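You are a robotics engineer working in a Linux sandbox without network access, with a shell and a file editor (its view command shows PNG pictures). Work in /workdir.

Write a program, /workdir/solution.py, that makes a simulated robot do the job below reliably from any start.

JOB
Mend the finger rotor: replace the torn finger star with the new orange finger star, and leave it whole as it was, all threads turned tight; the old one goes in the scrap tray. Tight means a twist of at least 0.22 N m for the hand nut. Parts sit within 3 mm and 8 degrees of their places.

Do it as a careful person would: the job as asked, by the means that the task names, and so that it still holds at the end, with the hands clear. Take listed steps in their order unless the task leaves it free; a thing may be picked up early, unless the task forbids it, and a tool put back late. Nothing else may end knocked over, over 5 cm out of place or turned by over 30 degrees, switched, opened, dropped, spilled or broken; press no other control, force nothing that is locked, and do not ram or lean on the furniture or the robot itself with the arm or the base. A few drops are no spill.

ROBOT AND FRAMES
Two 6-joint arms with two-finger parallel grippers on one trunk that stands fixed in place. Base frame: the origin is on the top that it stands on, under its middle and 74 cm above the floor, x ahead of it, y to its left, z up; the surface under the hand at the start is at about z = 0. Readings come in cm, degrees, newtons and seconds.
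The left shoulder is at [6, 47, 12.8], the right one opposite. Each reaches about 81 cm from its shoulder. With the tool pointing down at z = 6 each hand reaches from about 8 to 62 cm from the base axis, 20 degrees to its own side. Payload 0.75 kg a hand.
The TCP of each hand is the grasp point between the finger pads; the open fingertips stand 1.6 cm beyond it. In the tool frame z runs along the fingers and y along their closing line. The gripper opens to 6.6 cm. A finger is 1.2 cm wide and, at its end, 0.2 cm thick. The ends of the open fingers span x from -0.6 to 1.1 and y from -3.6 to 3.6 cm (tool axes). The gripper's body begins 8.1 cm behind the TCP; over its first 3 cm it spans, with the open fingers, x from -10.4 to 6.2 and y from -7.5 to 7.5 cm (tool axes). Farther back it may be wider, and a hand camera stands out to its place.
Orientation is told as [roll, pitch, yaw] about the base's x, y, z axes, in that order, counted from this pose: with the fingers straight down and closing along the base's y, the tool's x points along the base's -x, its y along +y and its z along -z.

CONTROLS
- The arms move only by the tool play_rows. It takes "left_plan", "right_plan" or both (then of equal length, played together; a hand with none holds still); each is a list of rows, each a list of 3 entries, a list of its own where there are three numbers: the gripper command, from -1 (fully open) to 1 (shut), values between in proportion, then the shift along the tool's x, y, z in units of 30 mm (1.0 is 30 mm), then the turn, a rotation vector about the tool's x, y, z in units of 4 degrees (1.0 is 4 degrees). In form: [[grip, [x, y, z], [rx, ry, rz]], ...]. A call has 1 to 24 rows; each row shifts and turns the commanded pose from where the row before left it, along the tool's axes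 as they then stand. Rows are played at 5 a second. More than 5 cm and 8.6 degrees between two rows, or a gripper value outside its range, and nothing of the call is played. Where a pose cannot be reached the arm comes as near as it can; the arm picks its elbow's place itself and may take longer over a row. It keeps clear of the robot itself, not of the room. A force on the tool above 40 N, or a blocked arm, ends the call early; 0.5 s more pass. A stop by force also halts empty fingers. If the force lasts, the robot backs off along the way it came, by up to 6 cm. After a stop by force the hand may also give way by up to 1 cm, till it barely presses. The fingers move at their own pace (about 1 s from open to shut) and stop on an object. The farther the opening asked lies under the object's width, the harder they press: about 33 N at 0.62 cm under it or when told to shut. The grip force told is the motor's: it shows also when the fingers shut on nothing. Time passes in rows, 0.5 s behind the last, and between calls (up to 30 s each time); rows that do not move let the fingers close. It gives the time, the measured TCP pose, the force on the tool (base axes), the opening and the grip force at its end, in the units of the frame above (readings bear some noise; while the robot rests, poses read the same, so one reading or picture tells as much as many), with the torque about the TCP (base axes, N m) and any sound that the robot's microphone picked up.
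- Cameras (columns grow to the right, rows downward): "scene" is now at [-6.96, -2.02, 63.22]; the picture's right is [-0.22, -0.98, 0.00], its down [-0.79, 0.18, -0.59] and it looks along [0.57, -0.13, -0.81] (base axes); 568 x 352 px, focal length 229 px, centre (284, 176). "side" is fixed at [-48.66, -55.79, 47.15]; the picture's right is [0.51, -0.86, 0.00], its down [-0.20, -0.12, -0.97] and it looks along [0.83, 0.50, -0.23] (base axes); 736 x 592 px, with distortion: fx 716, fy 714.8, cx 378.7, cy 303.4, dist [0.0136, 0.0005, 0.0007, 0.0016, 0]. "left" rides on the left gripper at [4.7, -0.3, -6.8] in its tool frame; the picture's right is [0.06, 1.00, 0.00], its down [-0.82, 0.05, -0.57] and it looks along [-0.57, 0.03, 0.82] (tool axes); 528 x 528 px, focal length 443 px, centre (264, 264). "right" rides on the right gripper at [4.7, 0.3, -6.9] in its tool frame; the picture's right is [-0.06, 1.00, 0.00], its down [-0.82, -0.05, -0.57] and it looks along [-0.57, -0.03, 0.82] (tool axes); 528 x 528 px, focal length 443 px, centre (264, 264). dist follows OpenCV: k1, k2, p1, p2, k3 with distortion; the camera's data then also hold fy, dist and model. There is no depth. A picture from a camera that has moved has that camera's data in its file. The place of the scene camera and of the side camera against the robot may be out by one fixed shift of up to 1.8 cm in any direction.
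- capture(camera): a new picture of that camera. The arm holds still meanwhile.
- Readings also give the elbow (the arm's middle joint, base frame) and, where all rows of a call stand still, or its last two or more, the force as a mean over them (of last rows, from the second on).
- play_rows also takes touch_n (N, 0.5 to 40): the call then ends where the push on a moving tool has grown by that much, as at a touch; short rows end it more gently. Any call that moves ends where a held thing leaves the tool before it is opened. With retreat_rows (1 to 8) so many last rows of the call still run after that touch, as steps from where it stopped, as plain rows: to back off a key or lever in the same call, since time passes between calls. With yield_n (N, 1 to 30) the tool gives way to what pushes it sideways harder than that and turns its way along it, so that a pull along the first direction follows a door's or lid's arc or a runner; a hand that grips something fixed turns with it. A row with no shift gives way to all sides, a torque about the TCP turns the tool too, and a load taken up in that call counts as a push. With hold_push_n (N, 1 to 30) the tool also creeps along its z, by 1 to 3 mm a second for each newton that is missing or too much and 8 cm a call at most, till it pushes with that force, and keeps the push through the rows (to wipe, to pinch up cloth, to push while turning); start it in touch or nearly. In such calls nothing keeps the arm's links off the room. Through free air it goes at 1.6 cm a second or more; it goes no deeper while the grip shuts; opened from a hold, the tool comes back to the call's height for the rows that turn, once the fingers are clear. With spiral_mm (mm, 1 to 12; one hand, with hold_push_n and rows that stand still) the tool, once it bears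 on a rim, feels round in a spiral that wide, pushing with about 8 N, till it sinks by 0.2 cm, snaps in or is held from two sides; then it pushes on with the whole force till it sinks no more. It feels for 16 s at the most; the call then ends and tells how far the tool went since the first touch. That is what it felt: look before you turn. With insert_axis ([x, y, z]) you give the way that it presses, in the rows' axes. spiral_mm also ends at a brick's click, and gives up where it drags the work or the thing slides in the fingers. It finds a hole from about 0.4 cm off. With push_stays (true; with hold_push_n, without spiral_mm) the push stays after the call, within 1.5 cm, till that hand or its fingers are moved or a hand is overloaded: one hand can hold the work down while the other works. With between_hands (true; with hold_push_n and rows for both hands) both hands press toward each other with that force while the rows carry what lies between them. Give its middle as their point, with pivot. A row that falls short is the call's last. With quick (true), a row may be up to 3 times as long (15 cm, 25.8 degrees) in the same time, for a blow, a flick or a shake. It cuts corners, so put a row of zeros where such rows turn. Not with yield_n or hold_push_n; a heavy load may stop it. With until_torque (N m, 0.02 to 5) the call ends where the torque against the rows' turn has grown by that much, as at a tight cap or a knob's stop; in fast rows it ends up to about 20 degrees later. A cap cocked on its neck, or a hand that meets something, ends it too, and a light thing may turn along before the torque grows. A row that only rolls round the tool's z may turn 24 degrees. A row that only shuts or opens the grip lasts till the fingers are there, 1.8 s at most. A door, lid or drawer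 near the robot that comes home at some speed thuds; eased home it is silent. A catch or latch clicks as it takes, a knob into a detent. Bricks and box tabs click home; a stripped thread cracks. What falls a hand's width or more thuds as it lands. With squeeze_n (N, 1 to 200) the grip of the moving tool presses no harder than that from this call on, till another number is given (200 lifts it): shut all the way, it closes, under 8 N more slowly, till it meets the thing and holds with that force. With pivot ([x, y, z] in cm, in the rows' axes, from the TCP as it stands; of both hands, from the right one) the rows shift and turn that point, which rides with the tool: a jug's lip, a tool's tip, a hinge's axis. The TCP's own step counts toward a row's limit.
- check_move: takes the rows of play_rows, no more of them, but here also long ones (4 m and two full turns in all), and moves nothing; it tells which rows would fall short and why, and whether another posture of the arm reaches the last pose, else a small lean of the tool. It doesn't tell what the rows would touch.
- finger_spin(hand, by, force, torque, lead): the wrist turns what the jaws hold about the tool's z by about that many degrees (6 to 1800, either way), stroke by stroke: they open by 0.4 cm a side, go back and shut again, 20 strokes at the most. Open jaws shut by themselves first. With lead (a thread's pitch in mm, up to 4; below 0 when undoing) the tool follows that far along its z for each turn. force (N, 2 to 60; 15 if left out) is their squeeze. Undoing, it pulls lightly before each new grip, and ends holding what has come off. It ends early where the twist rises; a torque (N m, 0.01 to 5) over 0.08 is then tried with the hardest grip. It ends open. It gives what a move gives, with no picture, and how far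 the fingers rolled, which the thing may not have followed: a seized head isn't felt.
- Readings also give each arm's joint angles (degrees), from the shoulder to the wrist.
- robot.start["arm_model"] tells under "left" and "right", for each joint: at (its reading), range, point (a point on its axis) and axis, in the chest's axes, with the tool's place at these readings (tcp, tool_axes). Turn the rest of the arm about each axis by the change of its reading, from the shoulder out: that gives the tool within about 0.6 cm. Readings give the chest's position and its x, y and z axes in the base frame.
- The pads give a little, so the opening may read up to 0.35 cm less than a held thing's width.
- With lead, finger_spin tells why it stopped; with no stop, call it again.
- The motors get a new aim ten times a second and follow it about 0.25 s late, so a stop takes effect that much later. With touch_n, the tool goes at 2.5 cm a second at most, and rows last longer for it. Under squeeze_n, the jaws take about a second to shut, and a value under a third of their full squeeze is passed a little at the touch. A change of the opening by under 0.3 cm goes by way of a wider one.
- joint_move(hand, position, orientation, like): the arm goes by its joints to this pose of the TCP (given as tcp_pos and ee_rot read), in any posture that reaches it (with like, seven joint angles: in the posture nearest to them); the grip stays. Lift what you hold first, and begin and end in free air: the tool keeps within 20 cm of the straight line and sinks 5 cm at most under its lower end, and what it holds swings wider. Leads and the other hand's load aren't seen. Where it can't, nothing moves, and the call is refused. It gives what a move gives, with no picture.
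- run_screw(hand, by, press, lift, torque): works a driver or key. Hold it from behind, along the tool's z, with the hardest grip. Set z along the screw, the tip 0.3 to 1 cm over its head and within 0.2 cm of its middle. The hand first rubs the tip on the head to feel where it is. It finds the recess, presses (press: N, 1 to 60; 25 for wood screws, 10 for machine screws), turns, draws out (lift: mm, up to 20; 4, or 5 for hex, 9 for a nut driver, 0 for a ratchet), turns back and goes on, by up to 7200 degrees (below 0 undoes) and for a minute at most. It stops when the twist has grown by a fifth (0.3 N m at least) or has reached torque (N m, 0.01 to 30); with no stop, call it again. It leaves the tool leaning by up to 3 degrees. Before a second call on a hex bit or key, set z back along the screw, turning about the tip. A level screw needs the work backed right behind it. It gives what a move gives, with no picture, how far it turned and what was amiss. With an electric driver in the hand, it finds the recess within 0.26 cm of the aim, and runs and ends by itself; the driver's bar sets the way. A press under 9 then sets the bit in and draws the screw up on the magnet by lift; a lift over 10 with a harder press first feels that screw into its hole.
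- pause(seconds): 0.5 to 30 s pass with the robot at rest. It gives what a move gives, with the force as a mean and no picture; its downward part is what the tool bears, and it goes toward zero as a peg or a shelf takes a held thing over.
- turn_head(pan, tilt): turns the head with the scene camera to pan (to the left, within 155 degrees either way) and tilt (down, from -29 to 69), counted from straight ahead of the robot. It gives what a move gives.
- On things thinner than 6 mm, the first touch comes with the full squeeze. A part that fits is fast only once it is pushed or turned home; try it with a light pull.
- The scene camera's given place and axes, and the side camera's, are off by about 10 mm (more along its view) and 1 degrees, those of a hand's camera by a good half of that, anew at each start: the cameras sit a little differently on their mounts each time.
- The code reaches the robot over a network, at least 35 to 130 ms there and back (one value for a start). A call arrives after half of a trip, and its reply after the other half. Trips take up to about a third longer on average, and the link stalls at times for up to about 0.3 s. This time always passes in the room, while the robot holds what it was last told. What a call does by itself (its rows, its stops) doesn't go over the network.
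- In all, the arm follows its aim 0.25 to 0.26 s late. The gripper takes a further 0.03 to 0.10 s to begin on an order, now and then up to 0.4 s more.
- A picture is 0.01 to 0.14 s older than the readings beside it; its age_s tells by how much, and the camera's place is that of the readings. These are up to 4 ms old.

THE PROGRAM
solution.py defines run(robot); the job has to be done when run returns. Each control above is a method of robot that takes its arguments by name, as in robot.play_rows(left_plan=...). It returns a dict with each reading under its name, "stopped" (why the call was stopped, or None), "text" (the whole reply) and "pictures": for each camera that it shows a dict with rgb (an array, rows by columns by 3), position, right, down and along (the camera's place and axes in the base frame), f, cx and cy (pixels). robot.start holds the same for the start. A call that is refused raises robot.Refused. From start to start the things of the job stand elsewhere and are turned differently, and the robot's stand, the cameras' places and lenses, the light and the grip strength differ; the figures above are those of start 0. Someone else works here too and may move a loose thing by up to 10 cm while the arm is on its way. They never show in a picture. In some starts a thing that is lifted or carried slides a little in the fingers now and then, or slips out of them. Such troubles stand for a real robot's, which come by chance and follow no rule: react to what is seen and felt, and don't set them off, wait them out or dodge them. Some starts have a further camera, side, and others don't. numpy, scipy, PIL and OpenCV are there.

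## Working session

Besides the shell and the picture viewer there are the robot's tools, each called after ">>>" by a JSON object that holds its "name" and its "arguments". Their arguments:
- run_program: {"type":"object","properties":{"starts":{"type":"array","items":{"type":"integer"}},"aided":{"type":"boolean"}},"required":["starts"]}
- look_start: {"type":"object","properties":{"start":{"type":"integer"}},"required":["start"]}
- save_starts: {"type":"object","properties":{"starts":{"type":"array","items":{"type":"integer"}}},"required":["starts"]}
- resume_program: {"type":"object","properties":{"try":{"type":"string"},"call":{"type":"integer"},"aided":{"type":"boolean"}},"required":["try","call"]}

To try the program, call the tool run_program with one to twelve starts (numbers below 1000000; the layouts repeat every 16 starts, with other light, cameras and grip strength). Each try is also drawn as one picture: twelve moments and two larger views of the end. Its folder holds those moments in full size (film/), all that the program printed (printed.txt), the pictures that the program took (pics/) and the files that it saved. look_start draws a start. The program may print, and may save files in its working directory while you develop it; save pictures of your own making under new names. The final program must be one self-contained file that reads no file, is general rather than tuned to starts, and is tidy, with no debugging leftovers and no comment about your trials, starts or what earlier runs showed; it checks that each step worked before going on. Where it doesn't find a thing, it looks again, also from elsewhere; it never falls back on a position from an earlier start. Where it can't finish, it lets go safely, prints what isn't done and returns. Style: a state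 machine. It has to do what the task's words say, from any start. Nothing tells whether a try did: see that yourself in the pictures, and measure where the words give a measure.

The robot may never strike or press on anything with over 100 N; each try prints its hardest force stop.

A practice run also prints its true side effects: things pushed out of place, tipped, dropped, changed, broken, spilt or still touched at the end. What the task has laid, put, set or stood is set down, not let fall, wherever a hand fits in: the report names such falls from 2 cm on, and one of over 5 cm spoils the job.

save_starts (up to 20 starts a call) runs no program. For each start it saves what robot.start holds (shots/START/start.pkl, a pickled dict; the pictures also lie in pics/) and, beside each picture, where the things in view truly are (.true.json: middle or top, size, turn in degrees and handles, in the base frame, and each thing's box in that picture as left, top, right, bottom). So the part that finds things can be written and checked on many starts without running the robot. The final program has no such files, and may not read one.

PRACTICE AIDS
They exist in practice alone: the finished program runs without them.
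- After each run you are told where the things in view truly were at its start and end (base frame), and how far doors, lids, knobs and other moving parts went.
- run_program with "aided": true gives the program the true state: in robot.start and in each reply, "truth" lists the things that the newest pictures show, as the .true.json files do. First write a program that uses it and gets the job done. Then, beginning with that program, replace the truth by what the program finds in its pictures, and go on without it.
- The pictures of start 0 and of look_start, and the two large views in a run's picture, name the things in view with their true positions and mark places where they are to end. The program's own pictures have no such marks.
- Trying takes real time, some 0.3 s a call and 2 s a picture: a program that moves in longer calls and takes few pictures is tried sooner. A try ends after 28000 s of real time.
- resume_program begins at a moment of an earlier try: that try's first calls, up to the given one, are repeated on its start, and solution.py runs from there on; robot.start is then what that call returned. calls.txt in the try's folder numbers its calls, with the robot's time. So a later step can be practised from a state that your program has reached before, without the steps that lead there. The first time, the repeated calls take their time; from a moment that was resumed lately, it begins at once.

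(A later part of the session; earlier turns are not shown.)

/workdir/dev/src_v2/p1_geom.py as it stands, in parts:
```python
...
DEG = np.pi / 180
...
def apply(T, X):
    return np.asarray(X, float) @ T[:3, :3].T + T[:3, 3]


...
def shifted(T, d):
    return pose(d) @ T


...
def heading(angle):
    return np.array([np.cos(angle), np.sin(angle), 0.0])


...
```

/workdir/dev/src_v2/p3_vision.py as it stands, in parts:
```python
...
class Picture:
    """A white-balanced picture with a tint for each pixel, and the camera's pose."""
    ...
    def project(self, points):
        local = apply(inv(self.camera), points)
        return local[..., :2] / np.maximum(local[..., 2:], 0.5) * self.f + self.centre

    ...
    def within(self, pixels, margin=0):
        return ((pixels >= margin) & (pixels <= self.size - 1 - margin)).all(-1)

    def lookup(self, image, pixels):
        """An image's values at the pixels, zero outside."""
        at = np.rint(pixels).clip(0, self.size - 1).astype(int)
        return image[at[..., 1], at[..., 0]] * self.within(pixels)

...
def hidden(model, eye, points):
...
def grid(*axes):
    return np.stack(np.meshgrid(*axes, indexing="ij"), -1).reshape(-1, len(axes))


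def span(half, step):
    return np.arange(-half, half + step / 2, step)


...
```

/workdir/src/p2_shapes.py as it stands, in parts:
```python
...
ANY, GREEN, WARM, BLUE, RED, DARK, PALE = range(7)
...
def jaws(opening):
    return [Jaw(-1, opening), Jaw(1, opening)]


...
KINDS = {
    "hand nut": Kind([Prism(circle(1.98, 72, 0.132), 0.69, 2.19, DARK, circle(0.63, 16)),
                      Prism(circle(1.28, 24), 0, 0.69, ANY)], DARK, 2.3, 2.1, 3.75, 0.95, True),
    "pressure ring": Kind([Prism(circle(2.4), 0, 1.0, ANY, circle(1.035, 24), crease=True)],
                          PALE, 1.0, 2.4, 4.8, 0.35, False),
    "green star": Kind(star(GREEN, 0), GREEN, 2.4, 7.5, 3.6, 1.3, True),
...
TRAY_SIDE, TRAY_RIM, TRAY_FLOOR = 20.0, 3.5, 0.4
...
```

```bash
cd /workdir; cat src/p5_bench.py
```

```text
# -------------------------------------------------------------------- bench

STAR_REACH = 7.9
PITCHES = (0, -15, 15, -30, 30)
MENDED = ["new star", "spacer", "green star", "pressure ring", "hand nut"]
TORN = ["torn star"] + MENDED[1:]


def posts_of(model):
    """Upright cylinders (x, y, radius, top) that stand for a model."""
    rows = []
    for shapes, T in model:
        for shape in shapes:
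            if isinstance(shape, Rod):
                rows += [(x, y, 0.6, z + 0.55) for x, y, z in apply(T, shape.spine(np.linspace(2.6, 7.1, 5)))]
                continue
            middle = shape.corners.mean(0)
            radius = np.linalg.norm(shape.corners - middle, axis=1).max()
            if radius < 3:
                x, y, z = apply(T, np.r_[middle, (shape.low + shape.high) / 2])
                half, sine = (shape.high - shape.low) / 2, np.sin(tilt_of(T))
                rows.append((x, y, radius + half * sine, z + half * abs(T[2, 2]) + radius * sine))
            else:
                rim = np.vstack([shape.rim(shape.corners)[0][::2], shape.corners])
                rows += [(x, y, 0.2, z) for x, y, z in apply(T, shape.lifted(rim, shape.high))]
    return np.array(rows)


def leaflet_posts(T):
    """Upright cylinders that stand for the leaflet, which leans back from its lower edge."""
    foot = grid(np.arange(0, LEAFLET_DEPTH + 1, 2.0), span(LEAFLET_WIDTH / 2, 2.1), [0.0])
    tops = np.minimum(LEAFLET_SLOPE * (foot[:, 0] + 1.5), LEAFLET_HEIGHT)
    return np.c_[apply(T, foot)[:, :2], np.full(len(foot), 2.2), tops]


def balls_of(kind):
    """Balls (x, y, z, radius) round the underside of a part."""
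    body = kind.shapes[0]
    rim = Prism.lifted(circle(np.linalg.norm(body.corners, axis=1).max() - 0.5, 12), 0.5)
    fingers = [rod.spine(np.linspace(2.6, 7.1, 5)) for rod in kind.shapes if isinstance(rod, Rod)]
    points = np.vstack([rim, 0.5 * UP] + fingers)
    return np.c_[points, np.full(len(points), 0.55)]


@functools.lru_cache
def hand_balls(opening):
    """Balls round a gripper's fingers, camera and body, in its tool frame."""
    rows = []
    for up in np.linspace(0.15, 9.7, 9):
        xs = np.linspace(Jaw.FAR - Jaw.FAR_SLOPE * up, Jaw.NEAR + Jaw.NEAR_SLOPE * up, 2 + int(up / 3))
        ys = opening / 2 + np.array([Jaw.INNER_SLOPE * up, Jaw.THICK + Jaw.OUTER_SLOPE * up])
        rows.append(grid(xs, np.r_[ys, -ys], [Jaw.TIP - up], [0.15]))
    rows.append(grid(np.linspace(3.5, 7.5, 3), np.linspace(-2, 2, 3), [-5.7], [1.0]))
    rows.append(grid(np.linspace(-9.4, 5.2, 9), np.linspace(-6.5, 6.5, 8), [-9.1], [1.0]))
    return np.vstack(rows + [grid([0], [0], [-14, -17, -20], [4.5])])


def moved_balls(T, balls):
    return np.c_[apply(T, balls[:, :3]), balls[:, 3]]


def open_for(name):
    return min(KINDS[name].width + 2.0, Arm.FULL_OPENING)


def holds(arm, name):
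    """Whether the jaws are shut to about the part's width."""
    return abs(arm.opening - KINDS[name].width) < 0.7


def grips_on(name, T, pitches=(0,)):
    """The tool poses in which the jaws can take a part that lies so, pitched by so many degrees."""
    kind = KINDS[name]
    return [T @ upright(kind.pinch * UP, yaw * DEG) @ pose(R=turn((0, pitch * DEG, 0))) @ tool_down(Jaw.TIP * UP, 0)
            for pitch in pitches for yaw in range(0, 360, 60 if kind.hexed else 30)]


class Bench:
    """What is known of the things on the table, and the room that they leave the hands."""
    CELLS = grid(np.arange(0, 62, 1.5), np.arange(-58, 58, 1.5), [0.0])

    def __init__(self, arms):
        self.arms, self.stack = arms, list(TORN)
        self.loose = {}  # the poses of the parts on the table; None for one that is missing
        self.last_seen = {}
        self.rotor = self.tray = self.leaflet = None
        self.cluttered = np.zeros(len(self.CELLS), bool)

    def note_part(self, name, T):
        self.loose[name] = self.last_seen[name] = T
        self.cluttered &= np.linalg.norm(self.CELLS - T[:3, 3], axis=1) > KINDS[name].radius + 4.5

    def is_vacant(self, T, name):
        """Whether a part seen at T cannot be the rotor or another part that is known."""
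        others = [S for other, S in self.loose.items() if other != name and S is not None]
        return all(apart(T, S) > 3 for S in others) and apart(T, self.rotor) > 6

    def in_tray(self, name):
        T = self.loose.get(name)
        return T is not None and apart(T, self.tray) < 4.5 and T[2, 3] < TRAY_FLOOR + 1

    def model(self, but=None):
        """The known things."""
        things = placed(rotor_model(self.stack) + [(SHAFT, pose())], self.rotor)
        things += [(KINDS[name].shapes, T) for name, T in self.loose.items() if name != but and T is not None]
        return things + ([] if self.tray is None else [(TRAY, self.tray)])

    def posts(self, but=None):
        trunk = [(0, 0, 5.5, 10), (0, 0, 3.5, 60)]
        shoulders = [(*arm.chain.shoulder[:2], *size) for arm in self.arms for size in ((13, 3), (9, 15))]
        leaflet = [] if self.leaflet is None else [leaflet_posts(self.leaflet)]
        return np.vstack([trunk, shoulders, posts_of(self.model(but))] + leaflet)

    def obstacles(self, but=None):
        """The known things, and whatever else was seen on the table."""
        top = LEAFLET_HEIGHT if self.leaflet is None else 9
        return np.vstack([self.posts(but), self.CELLS[self.cluttered][:, [0, 1, 2, 2]] + (0, 0, 0.7, top)])

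    def map_clutter(self, picture):
        """Note where the picture shows something other than bare table and known things."""
        balls = [(x, y, z, radius + 2) for x, y, radius, top in self.posts() if top < 30
                 for z in np.arange(0, top + 1, 2.0)]
        balls.append((*self.tray[:3, 3], 0.6 * TRAY_SIDE))
        for arm in self.arms:
            bones = arm.chain.bones(arm.tool)
            balls += [(*p, 9) for a, b in zip(bones, bones[1:]) for p in np.linspace(a, b, 10)]
        grey = cv2.GaussianBlur(picture.rgb.mean(2), (0, 0), 1)
        busy = (np.hypot(*np.gradient(grey)) > 0.035) | (picture.tint != PALE)
        pixels = picture.project(self.CELLS)
        seen = picture.lookup(1 - blots(picture, np.array(balls)), pixels) > 0
        self.cluttered[seen] = picture.lookup(cv2.dilate(busy.astype(np.uint8), np.ones((3, 3))), pixels)[seen] > 0

    @staticmethod
    def encounters(arm, T, opening, obstacles, laden=False):
        """For each ball round the hand in the pose T and each obstacle near it: the gap between them
        as seen from above, and how far the hand would have to rise for the ball to pass over."""
        _, elbow, wrist, _ = arm.chain.bones(T)
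        balls = [moved_balls(T, hand_balls(round(opening, 1))), np.c_[np.linspace(wrist, elbow, 7), np.full(7, 4.0)]]
        if laden:
            balls.append(moved_balls(T @ arm.in_hand, balls_of(KINDS[arm.load])))
        x, y, z, radius = np.vstack(balls).T[:, :, None]
        ox, oy, width, top = obstacles[np.linalg.norm(obstacles[:, :2] - T[:2, 3], axis=1) - obstacles[:, 2] < 28].T
        return np.hypot(x - ox, y - oy) - radius - width, top - z + radius

    def elbow_room(self, arm, T, opening, obstacles):
        """How near the hand in this pose comes to anything that it does not pass over."""
        if moved_balls(T, hand_balls(round(opening, 1)))[:, 2].min() < 0.2:
            return -1.0
        gap, rise = self.encounters(arm, T, opening, obstacles)
        return gap[rise > -0.8].min(initial=9)

    def ratings(self, arm, poses, opening, obstacles, retreat=5.5 * UP):
        """For each pose of the hand: high for room, an upright hand and little turning; -inf if it will not do."""
        rated = np.full(len(poses), -np.inf)
        for k, T in enumerate(poses):
            if arm.reaches(T) and arm.reaches(shifted(T, retreat)):
                room, roll = self.elbow_room(arm, T, opening, obstacles), arm.chain.guess(T)[5]
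                if room > 0.3:
                    rated[k] = (min(room, 3) + 5 * min(room - 1.3, 0) - 0.2 * abs(roll - arm.q[5]) - 0.2 * abs(roll)
                                - np.linalg.norm(lean_of(T)) / (6 * DEG))
        return rated

    def way_out(self, name, T):
        """The shift that gets a part lying at T out from under the rotor's fingers."""
        lacking = STAR_REACH + KINDS[name].radius + 0.4 - apart(T, self.rotor)
        return max(lacking, 0) * unit((T - self.rotor)[:3, 3] * (1, 1, 0))

    def best_grip(self, arm, name, T):
        """The best pose in which the arm can take the part lying at T, with its rating."""
        poses = grips_on(name, T, PITCHES)
        rated = self.ratings(arm, poses, open_for(name), self.obstacles(name), self.way_out(name, T) + 5.5 * UP)
        return rated.max(), poses[rated.argmax()]

    def route(self, arm, goal):
        """Poses that take the hand across to over the goal, as low as things allow; or None."""
        start, obstacles = arm.tool, self.obstacles()
        a, b = start[:3, 3], goal[:3, 3]
        rolled = (arm.chain.guess(goal, margin=0)[5] - arm.q[5]) * np.sign(arm.chain.axes[5, 2])
        about = rolled + arm.chain.bearing(b) - arm.chain.bearing(a)
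        swing = about + wrap(yaw_of(goal) - yaw_of(start) - about)
        tipping = lean_of(goal) - lean_of(start)
        lowest = 4 + Jaw.TIP + (KINDS[arm.load].pinch if arm.load else 0)
        aside = np.cross(UP, unit((b - a) * (1, 1, 0)))
        for margin, bow, turning in itertools.product((1.8, 0.3), (0, 8, -8, 16, -16), ((0, 1), (0.5, 1), (0, 0.5))):
            length = apart(start, goal) + 2 * abs(bow)
            turns = np.hypot(swing, np.linalg.norm(tipping)) / np.ptp(turning)
            u = np.linspace(0, 1, 2 + int(max(length / 1.5, turns / (7 * DEG))))
            points = a + np.outer(u, b - a) + np.outer(bow * np.sin(np.pi * u), aside)
            poses = [tool_down(p, yaw_of(start) + swing * k, lean_of(start) + tipping * k)
                     for p, k in zip(points, np.interp(u, turning, (0, 1)))]
            ceiling = np.array([arm.chain.ceiling(T) for T in poses])
            if ceiling.min() < min(lowest, a[2] - 0.5):
                continue
            floor = points[:, 2] + [rise[gap < margin].max(initial=-99) + min(margin, 1.5) for gap, rise in (
                self.encounters(arm, T, arm.opening, obstacles, bool(arm.load)) for T in poses)]
            ramp = (floor - 1.5 * (np.abs(u - u[:, None]) * max(length, 6) - 1.5).clip(min=0)).max(1)
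            heights = np.minimum(np.maximum(np.maximum(ramp, points[:, 2]), lowest), ceiling)
            poses = [at_height(T, z) for T, z in zip(poses, heights)]
            if (floor <= ceiling).all() and all(arm.chain.guess(T, margin=0) is not None for T in poses):
                return poses
        return None

    def can_go(self, arm, T):
        rating, = self.ratings(arm, [T], arm.opening, self.obstacles(), retreat=0 * UP)
        return np.isfinite(rating) and self.route(arm, T) is not None

    def travel(self, arm, goal):
        poses = self.route(arm, goal) if arm.reaches(goal) else None
        if poses is None:
            raise Trouble(f"the {arm.side} hand has no free way to {np.round(goal[:3, 3], 1)}")
        if poses[0][2, 3] > arm.tool[2, 3] + 0.3:
            arm.move(poses[0], step=2)
        arm.glide(poses[1:])
        if poses[-1][2, 3] > goal[2, 3] + 0.05:
            arm.move(goal, step=2.5)

    def best_stand(self, giver, taker, p):
        """The best pose for the giver's load at the point p, for the taker to fetch it from; with its rating."""
        name, obstacles = giver.load, self.obstacles()
        stands = [upright(p, yaw * DEG) for yaw in range(0, 360, 15)]
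        rated = self.ratings(giver, [T @ inv(giver.in_hand) for T in stands], open_for(name), obstacles)
        if taker and rated.max() > -np.inf:
            fetching = [self.best_grip(taker, name, T)[0] for T in stands[:4]]
            rated = np.minimum(rated, np.tile(fetching, 6)) + 0.2 * rated
        return rated.max(), stands[rated.argmax()]

    def free_stand(self, giver, taker, near):
        """A pose on bare table for the giver's load, from which the taker can fetch it; or None."""
        kind, obstacles = KINDS[giver.load], self.obstacles()
        spots = grid(np.arange(2, 56.0), np.arange(-44, 45.0), [0.0])
        far = {arm: np.linalg.norm((spots - arm.chain.shoulder)[:, :2], axis=1) for arm in self.arms}
        stretch = np.maximum(far[giver], far[taker])
        room = (np.linalg.norm(spots[:, None, :2] - obstacles[:, :2], axis=2) - obstacles[:, 2]).min(1) - kind.radius
        room[np.abs(apply(inv(self.tray), spots)).max(1) < TRAY_SIDE / 2] = -1
        cost = np.linalg.norm(spots - near, axis=1) + 12 * ((2.5 if kind.radius > 7 else 7.5) - room).clip(min=0)
        cost += 8 * (stretch - 57).clip(min=0)
        if giver is taker:  # keep out of the strip that both arms reach
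            cost += 3 * (66 + kind.radius - np.maximum(*far.values())).clip(min=0)
        cost[(room < 0.8) | (stretch > 66)] = np.inf
        best = (-np.inf, None)
        for _ in range(12):
            if np.isinf(cost.min()) or best[0] > 0.5:
                break
            p = spots[cost.argmin()]
            best = max(best, self.best_stand(giver, taker, p), key=lambda rated: rated[0])
            cost[np.linalg.norm(spots - p, axis=1) < 2.5] = np.inf
        return best[1]
```

```bash
cd /workdir; sed -n 1,330p src/p6_job.py
```

```text
# ---------------------------------------------------------------------- job

ROUGH, FINE = spread(0.15, 0.2, 1.0, 1.5), spread(0.07, 0.25, 0.6, 1.0)
NUT = "hand nut"
TIGHTENING, ENOUGH_TIGHTENING = 0.45, 0.33  # N m as read, which includes the wrist's own friction


def measure(picture, name, T, sigma, blockers=()):
    """The fit of a part that lies about so."""
    kind = KINDS[name]
    return max((fit(picture, [(kind.shapes, pose())], T @ upright((0, 0, 0), yaw * DEG), sigma,
                    (14, 10, 7, 5, 3, 2, 2), blockers, kind.height / 2)
                for yaw in ((0, -20, 20) if name == NUT else (0,))), key=lambda found: found.quality)


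def nearest(poses, T):
    """Of the poses the one that is turned least against T."""
    return min(poses, key=lambda S: np.linalg.norm(difference(S, T)[3:]))


class Job:
    """The state machine. Each state is a method that gives the next one."""

    def __init__(self, robot):
        self.robot, self.left, self.right = robot, Arm(robot, "left"), Arm(robot, "right")
        self.arms = [self.left, self.right]
        self.bench, self.scene_error = Bench(self.arms), pose()
        self.arm = self.part = None
        self.last_seen, self.handed_over = {}, set()
        self.top_height = SEATS[NUT]  # of the underside of the top part on the shaft
        self.scrapped = self.tight = self.regrasp = False
        self.troubles = 0

    def run(self):
        state = self.survey
        while state:
            dbg('STATE', state.__name__, self.part, self.arm and self.arm.side)  #D
            try:
                state = state()
            except (Trouble, self.robot.Refused) as trouble:
                print(f"{state.__name__}: {trouble}")
                dbg('TROUBLE', trouble)  #D
                for arm in self.arms: arm.look(); dbg(tr(self.part))  #D
                self.overview(); dbg(tr(self.part))  #D
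                self.troubles += 1
                state = self.recover if self.troubles < 6 else None

    # ---- seeing

    def overview(self):
        shot = self.robot.capture(camera="scene")["pictures"]["scene"]
        return Picture(shot, self.scene_error @ Picture.told_pose(shot))

    def sight_rotor(self, arm, picture):
        """The rotor's pose as this hand sees it."""
        bench = self.bench
        found = fit(picture, rotor_model(bench.stack), bench.rotor, spread(0.1, 0.1, 0.2, 0.3),
                    blockers=arm.blockers + [(SHAFT, bench.rotor)], height=17)
        dbg('rotor q %.2f' % found.quality, found.count, d6(found.pose @ pose(19 * UP), bench.rotor @ pose(19 * UP)))  #D
        return found.pose if found.quality > 0.5 else bench.rotor

    def sight_on_shaft(self, arm, picture, name, heights):
        """The pose of a part on the shaft, at about one of the heights; or None."""
        blockers = arm.jaws + [(SHAFT, self.bench.rotor)]
        found = max((measure(picture, name, self.bench.rotor @ pose(z * UP), spread(0.1, 0.4, 2, 4), blockers)
                     for z in heights), key=lambda found: found.quality)
        dbg('on shaft', name, 'q %.2f' % found.quality, found.count, d6(found.pose, self.bench.rotor))  #D
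        return found.pose if found.quality > 0.45 else None

    def sight_on_table(self, arm, name, expected):
        """The part's pose in a new picture of this hand, or None."""
        bench, picture = self.bench, arm.look()
        blockers = arm.jaws + placed(rotor_model(bench.stack) + [(SHAFT, pose())], bench.rotor)
        others = [T for other, T in bench.loose.items() if other != name and T is not None] + [bench.rotor]
        places = [expected] + [T for T in likely_places(picture, name, 2) if min(apart(T, S) for S in others) > 3]
        fits = [measure(picture, name, T, spread(0.6, 0.15, 1, 6), blockers) for T in places]
        found = max(fits, key=lambda found: found.quality * min(found.count, 40))
        dbg('on table', name, ['%.2f/%d' % (f.quality, f.count) for f in fits], p6(found.pose), tr(name))  #D
        self.last_seen[name] = expected
        bench.loose[name] = found.pose if found.quality > 0.5 and found.count > 30 else None
        return bench.loose[name]

    def check_load(self, arm):
        """See how the load sits in the jaws. Gives the picture."""
        name = arm.load
        if not holds(arm, name):
            raise Trouble(f"the {name} is not in the jaws")
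        picture = arm.look()
        found = measure(picture, name, arm.carried, spread(0.3, 0.3, 3, 3), arm.jaws + [(SHAFT, self.bench.rotor)])
        dbg('in hand', name, 'q %.2f' % found.quality, found.count, d6(found.pose, arm.carried), 'tilt %.1f' % (tilt_of(found.pose) / DEG), tr(name))  #D
        if found.quality > 0.45:
            arm.in_hand = inv(arm.tool) @ found.pose
        return picture

    # ---- handling

    def rest(self, arm):
        T = tool_down((*(arm.chain.shoulder[:2] + (24, 0)), 28), 0)
        if apart(arm.tool, T) > 2:
            self.bench.travel(arm, T)

    def use(self, arm):
        """Have this arm work, and the other one stand aside."""
        self.arm = arm
        self.rest(self.right if arm is self.left else self.left)
        return arm

    def over_shaft(self, poses, way=0):
        """Of the left hand's poses the one that needs the least turning, or leaves most room to turn that way."""
        arm = self.left
        rolls = [(arm.chain.guess(T, margin=10 * DEG), T) for T in poses if arm.reaches(T)]
        rolls = [(q[5], T) for q, T in rolls if q is not None]
        if not rolls:
            raise Trouble("the left arm does not reach over the shaft")
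        return min(rolls, key=lambda roll: way * roll[0] if way else abs(roll[0] - arm.q[5] / 2))[1]

    def close_on(self, arm, name, T):
        """Shut the jaws on the part, which lies at T."""
        arm.set_jaws(0)
        if not holds(arm, name):
            arm.set_jaws(open_for(name))
            raise Trouble(f"the jaws missed the {name}")
        arm.load, arm.in_hand = name, inv(arm.tool) @ T

    def let_go(self, arm):
        """Open the jaws. Gives the pose of what they held."""
        name, T = arm.load, arm.carried
        arm.set_jaws(open_for(name))
        arm.load = None
        return T

    def grip_on_shaft(self, way=0):
        """Look at the top part on the shaft, and grip it with the left hand."""
        arm, bench, name = self.use(self.left), self.bench, self.bench.stack[-1]
        kind = KINDS[name]
        arm.set_jaws(open_for(name))
        bench.travel(arm, self.over_shaft([at_height(T, SHAFT_TOP + 4.7) for T in grips_on(name, bench.rotor)], way))
        picture = arm.look()
        rotor, T = self.sight_rotor(arm, picture), self.sight_on_shaft(arm, picture, name, [self.top_height])
        if T is None:
            raise Trouble(f"the {name} is not seen on the shaft")
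        T = upright((*rotor[:2, 3], T[2, 3]), yaw_of(T))
        grip = tool_down(T[:3, 3] + (kind.pinch + Jaw.TIP) * UP, yaw_of(arm.tool))
        if kind.radius > 7:
            grip = nearest(grips_on(name, T), grip)
        arm.move(grip, step=1.2)
        arm.settle(grip, ROUGH, Jaw.TIP)
        self.close_on(arm, name, T)
        return arm

    def lift_off_shaft(self, arm):
        stack = self.bench.stack
        stack.pop()
        self.top_height = SEATS[stack[-1]] if stack else None
        arm.move(shifted(arm.tool, (SHAFT_TOP + 1.5 - arm.carried[2, 3]) * UP), step=0.9)
        self.check_load(arm)

    def offer_to_shaft(self, arm, way=0):
        """Bring the load in line just over the shaft. Gives the hand's pose that would put it at height zero."""
        bench, name = self.bench, arm.load
        above = pose((SHAFT_TOP + 1.5) * UP)
        T = self.over_shaft([bench.rotor @ above @ upright((0, 0, 0), yaw * DEG) @ inv(arm.in_hand)
                             for yaw in range(0, 360, 60)], way)
        turned = inv(bench.rotor @ above) @ T @ arm.in_hand
        bench.travel(arm, T)
        rotor = self.sight_rotor(arm, self.check_load(arm))
        T = rotor @ turned @ inv(arm.in_hand)
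        near = shifted(T, (SHAFT_TOP + 0.5) * UP)
        arm.move(near, step=0.6)
        arm.settle(near, FINE, Jaw.TIP + KINDS[name].pinch + 0.5)
        dbg('offered', d6(arm.carried, rotor))  #D
        return T

    def set_down(self, arm, stand):
        """Carry the load over and stand it in that pose."""
        bench, name = self.bench, arm.load
        bench.travel(arm, shifted(stand @ inv(arm.in_hand), 4.2 * UP))
        self.check_load(arm)
        T = stand @ inv(arm.in_hand)
        arm.move(shifted(T, 0.5 * UP), step=1.0)
        if arm.ease_down(T) > 0.8:
            raise Trouble(f"something is in the way of the {name}")
        self.last_seen[name] = bench.loose[name] = self.let_go(arm)
        self.regrasp = False
        arm.move(shifted(T, 5.5 * UP), step=2)
        if self.sight_on_table(arm, name, bench.loose[name]) is None:
            raise Trouble(f"the {name} is not where it was set down")

    def turn_nut(self, arm, angle, step=24 * DEG, **options):
        """Turn the nut on its thread, anticlockwise if positive. Gives whether its torque stopped the turn."""
        start = arm.q[5]
        stopped = arm.roll(angle, step, **options)
        if stopped and "torque" not in stopped:
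            raise Trouble(f"turning the {NUT} was {stopped}")
        self.top_height = np.clip(self.top_height + (arm.q[5] - start) / (2 * np.pi) * PITCH, SEATS[NUT], THREAD_TOP)
        return bool(stopped)

    def regrip_nut(self, arm, way):
        """Open, turn the hand back by whole lobes of the nut and grip again, to go on turning that way."""
        nut = upright((*self.bench.rotor[:2, 3], self.top_height), yaw_of(self.let_go(arm)))
        arm.roll(-way * (abs(arm.roll_room(-way)) // (60 * DEG)) * 60 * DEG)
        arm.take_as_free()
        arm.settle(tool_down(nut[:3, 3] + (KINDS[NUT].pinch + Jaw.TIP) * UP, yaw_of(arm.tool)), ROUGH, Jaw.TIP, tries=5)
        self.close_on(arm, NUT, nut)

    def wind_up(self, arm):
        """Turn on against the nut's seat in small steps. Gives the greatest torque read."""
        if abs(arm.roll_room(-1)) < 30 * DEG:
            self.regrip_nut(arm, -1)
        most = 0.0
        for _ in range(14):
            arm.roll(-1.5 * DEG)
            arm.play(arm.still(3))
            most = max(most, arm.torque[2])
            if most >= TIGHTENING or not holds(arm, NUT):
                break
        return most

    # ---- states

    def survey(self):
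        """Find the rotor in a picture of the whole table."""
        for pan, tilt in ((0, 60), (-20, 55), (20, 55)):
            self.robot.turn_head(pan=pan, tilt=tilt)
            found = find_rotor(self.overview(), self.bench.stack)
            if found:
                self.bench.rotor = upright((*found.pose[:2, 3], 0), yaw_of(found.pose))
                self.robot.turn_head(pan=0, tilt=60)
                return self.calibrate
        raise Trouble("the rotor is not in sight")

    def calibrate(self):
        """Learn the arms' and cameras' errors from views of the jaws and of the rotor."""
        bench = self.bench
        calibration, model = Calibration(self.arms, bench.rotor), rotor_model(bench.stack)
        # distance from the rotor, height, and heading against the arm's own
        tours = ((self.right, ((16, 25, 0), (22, 11, 10), (11, 24.5, -45), (11, 24.5, 50))),
                 (self.left, ((16, 25, 0), (22, 11, -20), (7, 25, -80), (5, 24.5, 95), (6, 25, 7))))
        for arm, tour in tours:
            shot = self.robot.start["pictures"][arm.side]
            found = fit_mount(shot, arm.told_mount, self.robot.start[arm.side + "_width"])
            if found.quality < 0.5:
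                raise Trouble(f"the {arm.side} jaws are not seen")
            calibration.add(arm, Picture(shot, arm.told_mount), found)
            self.use(arm)
            seen = 0
            for distance, height, aside in tour:
                yaw = arm.chain.bearing(bench.rotor[:3, 3]) + aside * DEG
                T = tool_down(bench.rotor[:3, 3] - distance * heading(yaw) + height * UP, yaw)
                if np.isinf(bench.ratings(arm, [T], arm.opening, bench.obstacles(), 0 * UP)[0]) or (height < 22 and not seen):
                    continue
                bench.travel(arm, T)
                picture, T = arm.look(), bench.rotor
                if not seen:
                    T = sweep(picture, model, T, grid(span(6, 0.5), span(6, 0.5), span(2, 2)), span(12, 4) * DEG, 3)[1]
                found = fit(picture, model, T, spread(2, 2, 4, 6), (20, 14, 10, 7, 5, 3, 2, 2), arm.jaws, 12)
                dbg('view q %.2f' % found.quality, found.count, d6(found.pose, bench.rotor))  #D
                if found.quality > 0.6:
                    calibration.add(arm, picture, found, 12)
                    bench.rotor, seen = calibration.rotor, seen + 1
            if seen < 3:
                raise Trouble(f"the {arm.side} hand does not see the rotor well")
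        dbg('cal', p6(bench.rotor), [(a.zero_error / DEG).round(1).tolist() for a in self.arms], 'misfit %.1f' % np.abs(calibration.misfit(calibration.x)).max())  #D
        return self.map_table

    def map_table(self):
        """Find the new star, the tray and whatever else stands about."""
        bench = self.bench
        for arm in self.arms:
            self.rest(arm)
        picture = self.overview()
        rough = find_rotor(picture, bench.stack)
        if rough is None:
            raise Trouble("the rotor is not in sight")
        found = fit(picture, rotor_model(bench.stack), upright(rough.pose[:3, 3], yaw_of(bench.rotor)),
                    spread(1.5, 1.5, 1, 1), (3, 2, 2), height=8)
        correction = bench.rotor @ inv(found.pose)
        self.scene_error, picture.camera = correction @ self.scene_error, correction @ picture.camera
        bench.tray = find_tray(picture)
        bench.loose["new star"] = next((T for T in likely_places(picture, "new star") if apart(T, bench.rotor) > 10), None)
        bench.map_clutter(picture)
        dbg('map', p6(bench.tray), p6(bench.loose['new star']), tr('new star'))  #D
        return self.choose

    def choose(self):
        """Decide which part is next."""
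        bench = self.bench
        if "torn star" in bench.stack:
            self.part = bench.stack[-1]
            return self.unscrew if self.part == NUT else self.take_off
        if bench.stack and bench.stack[-1] != NUT and self.top_height > SEATS[bench.stack[-1]] + 0.25:
            self.part = bench.stack[-1]
            return self.take_off
        torn = bench.loose.get("torn star")
        if not self.scrapped and (bench.stack or torn is None or bench.best_grip(self.right, "torn star", torn)[0] > -np.inf):
            self.part = "torn star"
        elif bench.stack != MENDED:
            self.part = MENDED[len(bench.stack)]
        else:
            return self.finish if self.tight else self.tighten
        return self.search if bench.loose[self.part] is None else self.pick_up

    def unscrew(self):
        """Turn the nut stroke by stroke till a light pull takes it off."""
        arm = self.grip_on_shaft(way=1)
        self.tight = False
        for _ in range(14):
            arm.bear(-0.5)
            self.turn_nut(arm, arm.roll_room(1))
            if self.top_height > THREAD_TOP - 0.35 and arm.bear(-3) > 0.25:
                self.lift_off_shaft(arm)
                return self.deliver
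            self.regrip_nut(arm, 1)
        raise Trouble(f"the {NUT} does not come off")

    def take_off(self):
        """Draw the top part off the shaft."""
        self.lift_off_shaft(self.grip_on_shaft())
        return self.deliver

    def pick_up(self):
        """Take the part from the table, looking again on the way."""
        bench, name = self.bench, self.part
        T = bench.loose[name]
        wanted, bonus = self.right if name == "torn star" else self.left, 20 if name in self.handed_over else 4
        rating, grip, arm = max(((*bench.best_grip(arm, name, T), arm) for arm in self.arms),
                                key=lambda option: option[0] + bonus * (option[2] is wanted))
        if np.isinf(rating):
```

```bash
cd /workdir; sed -n '331,$p' src/p6_job.py
```

```text
            raise Trouble(f"no hand can get at the {name}")
        dbg('grip', arm.side, 'rated %.1f' % rating, 'lean %.0f' % (np.linalg.norm(lean_of(grip)) / DEG))  #D
        self.use(arm).set_jaws(open_for(name))
        bench.travel(arm, shifted(grip, 5.5 * UP))
        for rise in (2.6, 0):
            expected, T = T, self.sight_on_table(arm, name, T)
            if T is None or apart(T, expected) > 1.5:
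                return self.choose
            grip = nearest(grips_on(name, upright(T[:3, 3], yaw_of(T)), PITCHES), grip)
            arm.move(shifted(grip, rise * UP), step=1.2)
        arm.settle(grip, ROUGH, Jaw.TIP)
        self.close_on(arm, name, T)
        del bench.loose[name]
        way_out = bench.way_out(name, T)
        if way_out.any():
            arm.move(shifted(grip, 0.9 * UP), step=0.5)
            arm.move(shifted(grip, way_out + 0.9 * UP), step=0.8)
        arm.move(shifted(grip, way_out + 4 * UP), step=1.2)
        self.check_load(arm)
        return self.deliver

    def deliver(self):
        """Decide where the part in the hand goes."""
        arm = self.arm
        if self.part == "torn star":
            return self.scrap if arm is self.right else self.hand_over
        if arm is self.right:
            return self.hand_over
        if "torn star" in self.bench.stack or self.regrasp or np.linalg.norm(lean_of(arm.in_hand)) > 6 * DEG:
            return self.park
        return self.screw_on if self.part == NUT else self.mount

    def park(self):
        """Stand the part on the table, on this arm's side of the rotor."""
        bench, arm = self.bench, self.arm
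        toward = unit((arm.chain.shoulder + (24, 0, 0) - bench.rotor[:3, 3]) * (1, 1, 0))
        stand = bench.free_stand(arm, arm, bench.rotor[:3, 3] + 14 * toward)
        if stand is None:
            raise Trouble(f"there is no free place for the {self.part}")
        self.set_down(arm, stand)
        return self.choose

    def hand_over(self):
        """Stand the part where the other hand can take it."""
        arm = self.arm
        stand = self.bench.free_stand(arm, self.right if arm is self.left else self.left, at_height(arm.tool, 0)[:3, 3])
        if stand is None:
            return self.park
        self.set_down(arm, stand)
        self.handed_over.add(self.part)
        return self.choose

    def scrap(self):
        """Lay the torn star in the tray."""
        bench, arm = self.bench, self.arm
        rating, stand = bench.best_stand(arm, None, bench.tray[:3, 3] + TRAY_FLOOR * UP)
        if np.isinf(rating):
            raise Trouble("the hand cannot get into the tray")
        self.set_down(arm, stand)
        self.scrapped = True
        return self.choose

    def mount(self):
        """Slide the part down the shaft to its seat, making sure at each step of the shaft that it goes on."""
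        bench, arm, name = self.bench, self.arm, self.part
        T, seat = self.offer_to_shaft(arm), SEATS[name]
        for height in [z for z in (19.1, 17.7, 16.9) if z > seat + 0.6] + [seat + 0.4]:
            arm.move(shifted(T, height * UP), step=0.5)
            if arm.carried[2, 3] > height + 0.5:
                raise Trouble(f"the {name} catches on the shaft")
        if arm.ease_down(shifted(T, seat * UP)) > 0.3:
            raise Trouble(f"the {name} does not go down to its seat")
        self.last_seen[name], bench.loose[name] = self.let_go(arm), None
        arm.move(at_height(T, SHAFT_TOP + 4.2), step=2)
        T = self.sight_on_shaft(arm, arm.look(), name, [seat])
        if T is None:
            raise Trouble(f"the {name} is not seen on its seat")
        del bench.loose[name]
        bench.stack.append(name)
        self.top_height = T[2, 3]
        return self.choose

    def screw_on(self):
        """Start the nut on its thread, and try it with a light pull."""
        arm = self.arm
        T = self.offer_to_shaft(arm, way=-1)
        arm.move(shifted(T, THREAD_TOP * UP), step=0.2)
        arm.bear(3)
        dbg('nut at', d6(arm.carried, self.bench.rotor))  #D
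        self.top_height = THREAD_TOP
        binds = self.turn_nut(arm, arm.roll_room(-1), 13 * DEG, until_torque=0.2)
        dbg('nut at', d6(arm.carried, self.bench.rotor))  #D
        if arm.bear(-3) > 0.25:
            raise Trouble(f"the {NUT} has not taken its thread")
        self.bench.stack.append(NUT)
        self.let_go(arm) if binds else None
        return self.unscrew if binds else self.tighten

    def tighten(self):
        """Run the nut down to its seat, slowly at the last, and turn it tight."""
        arm = self.left if self.left.load else self.grip_on_shaft(way=-1)
        for _ in range(16):
            if abs(arm.roll_room(-1)) < 60 * DEG:
                self.regrip_nut(arm, -1)
            arm.bear(0.5)
            step = 24 * DEG if self.top_height > SEATS[NUT] + 0.3 else 4 * DEG
            if self.turn_nut(arm, arm.roll_room(-1), step, until_torque=0.15):
                torque = self.wind_up(arm)
                dbg('wound up to %.2f' % torque, 'counted %.2f' % self.top_height)  #D
                if torque >= ENOUGH_TIGHTENING:
                    break
        else:
            raise Trouble(f"the {NUT} does not get tight")
        self.let_go(arm)
        arm.move(at_height(arm.tool, SHAFT_TOP + 4.7), step=1.5)
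        T = self.sight_on_shaft(arm, arm.look(), NUT, [self.top_height])
        if T is None:
            raise Trouble(f"the {NUT} is not seen on the shaft")
        self.tight = T[2, 3] < SEATS[NUT] + 0.3
        return self.choose if self.tight else self.unscrew

    def search(self):
        """Look for a part that is not where it was thought to be."""
        bench, name = self.bench, self.part
        last = self.last_seen.get(name)
        if last is not None and apart(last, bench.rotor) < 6:
            arm = self.use(self.left)
            bench.travel(arm, self.over_shaft([at_height(T, SHAFT_TOP + 4.7) for T in grips_on(name, bench.rotor)]))
            T = self.sight_on_shaft(arm, arm.look(), name, [SEATS[name], 17.9, THREAD_TOP])
            if T is not None:
                del bench.loose[name]
                bench.stack.append(name)
                self.top_height = T[2, 3]
                return self.choose
        for arm in self.arms:
            self.rest(arm)
        others = [T for T in bench.loose.values() if T is not None] + [bench.rotor]
        for T in [T for T in likely_places(self.overview(), name) if min(apart(T, S) for S in others) > 3]:
            arm = min(self.arms, key=lambda arm: np.linalg.norm(arm.chain.shoulder - T[:3, 3]))
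            yaw = arm.chain.bearing(T[:3, 3])
            view = tool_down(T[:3, 3] - 7 * heading(yaw) + 14 * UP, yaw)
            if np.isfinite(bench.ratings(arm, [view], arm.opening, bench.obstacles(), 0 * UP)[0]):
                bench.travel(self.use(arm), view)
                if self.sight_on_table(arm, name, T) is not None:
                    return self.choose
        raise Trouble(f"the {name} is not to be found")

    def recover(self):
        """Draw the hand back, and see what it still holds."""
        bench, arm = self.bench, self.arm
        if bench.tray is None:
            return None
        name = arm.load
        if name in bench.stack:
            self.let_go(arm)
        elif name and not holds(arm, name):
            self.last_seen[name], bench.loose[name] = self.let_go(arm), None
        on_shaft = apart(arm.tool, bench.rotor) < 3
        height = SHAFT_TOP + 4.7 if on_shaft else min(max(arm.tool[2, 3], 9), arm.chain.ceiling(arm.tool))
        arm.move(at_height(arm.tool, height), step=1.0)
        if not arm.load:
            return self.choose
        self.check_load(arm)
        return self.deliver

    def finish(self):
        for arm in self.arms:
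            self.rest(arm)


def run(robot):
    Job(robot).run()
```

```bash
cd /workdir; cat dev/t18.py; echo ------; cat dev/t20.py; echo -----; cat dev/t21.py; echo ----; cat dev/t11.py; echo ----; cat dev/replay.py; cat dev/moved.py
```

```text
exec(open('/workdir/dev/lib.py').read())
D=pickle.load(open('dev/hover.pkl','rb')); ims=[]
_m=matches
def matches(*a,**k):
    r=_m(*a,**k); global sc; sc=r[0][0]; return r
for s,d in D.items():
    pic=Picture(d['scene'],d['scene_cam']); t=time.time(); L=find_leaflet(pic); t=time.time()-t
    tl=[x for x in d['truth'] if x['name']=='leaflet'][0]; yaw=(tl['yaw']+90)*DEG
    true=upright(np.r_[tl['centre'][:2],0]-9.65*heading(yaw),yaw)
    off=d['rotor'][:3,3]-[23.5,0 if s==3 else 5,0]
    pic=Picture(d['shot'],d['camera']); bl=[(jaws(d['opening']),d['tool']),(KINDS['torn star'].shapes,d['carried'])]
    f=fit(pic,[(TRAY,pose())],d['tray'],spread(1,0.05,0.1,2),(30,20,12,7,4,3),bl)
    print(s,'score %.2f'%sc,d6(inv(true)@shifted(L,-off),pose())[[0,1,5]],'%.2fs'%t,'| tray q %.2f %d'%(f.quality,f.count),d6(f.pose,d['tray'])[[0,1,5]],'map err',d['tray'][:2,3]-off[:2]-[29,-40 if s==3 else -35])
    im=overlay(d['shot'],pic,[(TRAY,d['tray'])],bl,1); im=overlay(d['shot'],pic,[(TRAY,f.pose)],bl,1,(0,0,255),im); ims.append(im)
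sheet([cv2.resize(i,None,fx=.75,fy=.75,interpolation=cv2.INTER_AREA) for i in ims],4,'v/b.png')
------
exec(open('/workdir/dev/lib.py').read())
rec=pickle.load(open('dev/d1.pkl','rb'))+pickle.load(open('dev/d2.pkl','rb'))
print(len(rec))
B=Arm.DEAD_BAND
for j in range(6):
    X=[];Y=[]
    for r in rec:
        p=np.r_[r['q0'][j],r['path'][:,j]]; d=np.diff(p)
        if len(d)>8 or abs(p[-1]-p[0])<0.3*DEG or abs(p[-1]-p[0])>12*DEG or not (np.all(d>-0.01*DEG) or np.all(d<0.01*DEG)): continue
        if r['F'][2]>8 or r['p'][2]<2.5: continue
        X.append([(r['felt'][j]-r['tracked'][j])/DEG,np.sign(d.sum()),1,r['tracked'][j]/DEG]); Y.append((r['q1'][j]-p[-1])/DEG)
    X,Y=np.array(X),np.array(Y)
    for cols in ([1,2],[0,1,2],[0,1,2,3]):
        c=np.linalg.lstsq(X[:,cols],Y,rcond=None)[0]; print(j,len(Y),'rms %.2f'%Y.std(),cols,c,'res %.2f'%(Y-X[:,cols]@c).std())
big=[r for r in rec if abs(r['err'][2])>0.6]
for r in big[:60]: print(r['run'],r['k'],r['side'],r['load'],len(r['path']),r['p'],r['err'][:3],'dq',(r['q1']-r['path'][-1])[[1,2,4]]/DEG,'tr %.1f felt %.1f'%(r['tracked'][1]/DEG,r['felt'][1]/DEG))
-----
exec(open('/workdir/dev/lib.py').read())
rec=pickle.load(open('dev/d1.pkl','rb'))+pickle.load(open('dev/d2.pkl','rb'))
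log=pickle.load(open('runs/013_start0/log.pkl','rb')); ch={s:Chain(log[0][2],s) for s in('left','right')}
def lev(side,q):
    c=ch[side]; T=c.forward(q)[0]; b=c.bones(T); return np.linalg.norm((b-b[0])[1:,:2],axis=1)*np.sign((b-b[0])[1:,:2]@(b[2]-b[0])[:2])/100
for j in (1,2,4):
    X=[];Y=[];G=[]
    for r in rec:
        p=np.r_[r['q0'][j],r['path'][:,j]]; d=np.diff(p)
        tail=d[-3:]
        if abs(tail.sum())<0.3*DEG or not (np.all(tail>-0.01*DEG) or np.all(tail<0.01*DEG)): continue
        if r['F'][2]>8 or r['p'][2]<2.5: continue
        dl=lev(r['side'],r['path'][-1])-lev(r['side'],r['q0'])
        X.append([np.clip(r['felt'][j]-r['tracked'][j],-2.5*DEG,2.5*DEG)/DEG,np.sign(tail.sum()),1,dl[0],dl[1],d[-1]/DEG]); Y.append((r['q1'][j]-p[-1])/DEG); G.append((r['run'],r['side']))
    X,Y=np.array(X),np.array(Y)
    for cols in ([1,2],[1,2,4],[1,2,3,4],[0,1,2,4],[0,1,2,3,4,5]):
        c=np.linalg.lstsq(X[:,cols],Y,rcond=None)[0]; print(j,len(Y),'rms %.2f'%Y.std(),cols,c,'res %.2f'%(Y-X[:,cols]@c).std(),'max %.1f'%np.abs(Y-X[:,cols]@c).max())
    if j==1:
        for g in sorted(set(G)):
            m=np.array([x==g for x in G]); c=np.linalg.lstsq(X[m][:,[0,1,2,4]],Y[m],rcond=None)[0]; print('   ',g,m.sum(),c)
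# felt after the move against direction
for j in range(6):
    F=[(np.sign(np.diff(np.r_[r['q0'][j],r['path'][:,j]])[-2:].sum()),r['felt2'][j]/DEG,lev(r['side'],r['q1'])[1]) for r in rec if abs(np.diff(np.r_[r['q0'][j],r['path'][:,j]])[-2:].sum())>1*DEG and r['F'][2]<8]
    F=np.array(F); print(j,[(int((F[:,0]==s).sum()),F[F[:,0]==s,1].mean().round(2),F[F[:,0]==s,1].std().round(2)) for s in(-1,1)])
----
exec(open('/workdir/dev/lib.py').read())
class R: pass
VERB=False
ims=[]
def put(arm,T): arm.q=arm.aim=arm.joints_for(T)
def go(b,arm,T):
    ps=b.route(arm,T); put(arm,T); return max(p[2,3] for p in ps)
for s in map(int,sys.argv[1:]):
    r=R(); r.start=d=pickle.load(open(f'shots/{s}/start.pkl','rb')); pic=Picture(d['pictures']['scene'])
    L,Rr=Arm(r,'left'),Arm(r,'right'); b=Bench([L,Rr])
    f=find_rotor(pic,TORN); rot=pose((23.5,0 if s==3 else 5,0))
    f2=fit(pic,rotor_model(TORN),shifted(rot,f.pose[:3,3]-rot[:3,3]),spread(1.5,1.5,1,1),(3,2,2),height=8)
    pic.camera=rot@inv(f2.pose)@pic.camera; b.rotor=rot; b.tray=find_tray(pic); b.loose['new star']=likely_places(pic,'new star')[0]
    b.map_clutter(pic); out=[]; t=time.time()
    def take(arm,n,g,T): arm.load,arm.in_hand,arm.opening=n,inv(g)@T,KINDS[n].width
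    def drop(arm,st): 
        go(b,arm,shifted(st@inv(arm.in_hand),4.2*UP)); b.loose[arm.load]=st; out.append((arm.load[:3],arm.side[0],st[:2,3].round().tolist())); arm.load=None; arm.opening=5.6
    def fetch(n,want):
        ra,g,arm=max(((*b.best_grip(a,n,b.loose[n]),a) for a in (L,Rr)),key=lambda o:o[0]+4*(o[2] is want))
        out.append(('get',n[:3],arm.side[0],float(round(ra,1)),round(np.linalg.norm(lean_of(g))/DEG)))
        go(b,arm,shifted(g,5.5*UP)); T=b.loose.pop(n); take(arm,n,g,T)
        lack=max(0,STAR_REACH + KINDS[n].radius + 0.4 - apart(T, rot)); put(arm,shifted(g,3.5*UP+lack*unit((T-rot)[:3,3]*(1,1,0)))); return arm
    near=rot[:3,3]+14*unit((L.chain.shoulder+(24,0,0)-rot[:3,3])*(1,1,0))
    try:
      for n in TORN[::-1]:
        b.stack.pop(); T=rot@pose(21.3*UP); g=grips_on(n,T)[0]; put(L,g); take(L,n,g,T)
        st=b.free_stand(L,Rr,rot[:3,3]) if n=='torn star' else None
        drop(L,st if st is not None else b.free_stand(L,L,near))
      if st is not None:
        a=fetch('torn star',Rr); drop(a,b.best_stand(a,None,b.tray[:3,3]+.4*UP)[1])
      a=fetch('new star',L)
      if a is Rr: drop(a,b.free_stand(Rr,L,at_height(a.tool,0)[:3,3])); a=fetch('new star',L)
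      VERB=len(sys.argv)==2; print(p6(a.carried),a.q/DEG) if VERB else 0
      if np.linalg.norm(lean_of(a.in_hand))>.1: drop(a,b.free_stand(L,L,near)); a=fetch('new star',L)
    except Exception as e: out.append(repr(e))
    print(s,b.tray[:2,3].round(),str(out).replace('.0','').replace("'",''),'%.1f'%(time.time()-t))
----
"""exec this, then job=replay('010_start3',184): runs the present source on the logged replies up to that call."""
exec(open('/workdir/dev/lib.py').read())
class End(BaseException): pass
def dbg(*a):
    if VERBOSE: print('[%d]'%_r.k,*a)
def tr(n): return ''
VERBOSE=False
class _R:
    class Refused(Exception): pass
    def __init__(s,log,last): s.log,s.k,s.last,s.start=log,0,last,log[0][2]
    def __getattr__(s,n):
        def f(**kw):
            if s.k>=s.last: raise End
            if s.log[s.k+1][0]!=n: print('differs at',s.k+1,n,s.log[s.k+1][0]); raise End
            s.k+=1; return s.log[s.k][2]
        return f
def replay(run,last):
    global _r,log
    log=pickle.load(open('/workdir/runs/%s/log.pkl'%run,'rb')); _r=_R(log,last); job=Job(_r)
    try: job.run()
    except End: pass
    return job
def plan_png(b,path,extra=()):
    im=np.full((800,1280,3),255,np.uint8); P=lambda x,y:(int((64-y)*10),int((68-x)*10))
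    for x,y,r,t in b.obstacles(): cv2.circle(im,P(x,y),int(r*10),(200,0,200) if t==27 else (0,0,0),1)
    for x,y in extra: cv2.circle(im,P(x,y),3,(255,0,0),-1)
    Image.fromarray(im).save(path)
import pickle,sys,numpy as np
for run in sys.argv[1:]:
    log=pickle.load(open(f'{run}/log.pkl','rb'))
    last={}; out=[]
    for k,(n,kw,r) in enumerate(log):
        if n not in('capture','start'): continue
        for t in r.get('truth',[]):
            if 'centre' not in t: continue
            c=np.array(t['centre'])
            if c[2]>2 and t['name'] not in('leaflet','filter screen','grease box'):
                if abs(c[0]-23.5)>.3 or c[2]>10: last.pop(t['name'],None) if t['name'] in last and abs(c[0]-23.5)>.3 else None
                continue
            if t['name'] in last and np.linalg.norm(c-last[t['name']][1])>0.8:
                out.append((t['name'],last[t['name']][0],k,last[t['name']][1].tolist(),c.tolist()))
            last[t['name']]=(k,c)
    print(run,out)
```

```bash
cd /workdir; cat dev/lib.py; cat > dev/t22.py <<'EOF'
exec(open('/workdir/dev/lib.py').read())
D=pickle.load(open('dev/hover.pkl','rb'))
def miss(picture,T,blockers):
    points = grid(span(18, 0.5), span(18, 0.5), [TRAY_RIM])
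    out = np.abs(points[:, :2]).max(1) - TRAY_SIDE / 2
    points = apply(T, points); pixels = picture.project(points)
    seen = picture.within(pixels) & ~hidden(blockers, picture.eye, points) & (np.abs(out)>1.5)
    wrong = seen & (picture.lookup(picture.tint == RED, pixels) != (out<0))
    return wrong.sum()/seen.sum(), wrong.sum(), (wrong&(out>0)).sum()
for s,d in D.items():
    pic=Picture(d['shot'],d['camera']); bl=[(jaws(d['opening']),d['tool']),(KINDS['torn star'].shapes,d['carried'])]
    print(s,'%.3f %d %d'%miss(pic,d['tray'],bl),'|',[ '%d/%d'%miss(pic,shifted(d['tray'],3*heading(a*DEG)),bl)[1:] for a in range(0,360,45)])
EOF
python3 dev/t22.py; python3 dev/t18.py >/dev/null
```

```text
import glob,pickle,sys,time
from PIL import Image
for _f in sorted(glob.glob('/workdir/src/p*.py')): exec(compile(open(_f).read(),_f,'exec'))
np.set_printoptions(precision=2, suppress=True, linewidth=200)
def d6(A, B): return difference(A, B) * [1, 1, 1, 1 / DEG, 1 / DEG, 1 / DEG]
def p6(T): return d6(T, pose())
def overlay(shot,pic,model,blockers=(),scale=2,col=(0,255,255),im=None):
    if im is None: im=cv2.resize(shot['rgb'],None,fx=scale,fy=scale,interpolation=cv2.INTER_CUBIC)
    for uv in pic.project(outline(model,pic.eye,blockers)[0]):
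        if np.abs(uv).max()<3000: cv2.circle(im,tuple(np.rint(((uv+0.5)*scale-0.5)*16).astype(int).tolist()),18,col,-1,cv2.LINE_AA,4)
    return im
def sheet(ims,cols,path):
    h=max(i.shape[0] for i in ims); w=max(i.shape[1] for i in ims); rows=-(-len(ims)//cols)
    out=np.zeros((rows*h,cols*w,3),np.uint8)
    for k,i in enumerate(ims): out[k//cols*h:k//cols*h+i.shape[0],k%cols*w:k%cols*w+i.shape[1]]=i
    Image.fromarray(out).save(path)
0 0.002 1 0 | ['78/1', '32/0', '3/1', '0/0', '28/25', '0/0', '2/0', '40/0']
1 0.386 214 0 | ['293/0', '301/0', '220/0', '158/0', '130/0', '146/0', '174/0', '228/0']
3 0.002 1 0 | ['34/0', '28/0', '12/0', '5/0', '27/26', '9/8', '30/28', '16/9']
4 0.005 3 1 | ['43/2', '44/1', '19/2', '6/1', '12/12', '15/14', '28/28', '25/9']
5 0.013 7 1 | ['64/0', '57/0', '4/1', '1/1', '14/11', '1/1', '10/3', '31/0']
6 0.004 2 0 | ['39/0', '3/0', '2/0', '20/19', '55/54', '20/18', '2/0', '1/0']
7 0.010 5 1 | ['68/1', '30/0', '8/5', '2/0', '32/28', '7/1', '5/1', '49/0']
8 0.011 6 2 | ['46/3', '27/3', '8/1', '2/0', '32/32', '2/1', '13/10', '19/2']
9 0.000 0 0 | ['40/0', '4/0', '1/0', '23/19', '54/54', '19/18', '0/0', '5/0']
10 0.002 1 0 | ['74/0', '37/0', '3/0', '2/0', '18/16', '2/0', '2/0', '37/0']
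11 0.002 1 0 | ['61/0', '22/0', '0/0', '22/20', '39/38', '18/17', '1/0', '17/0']
```

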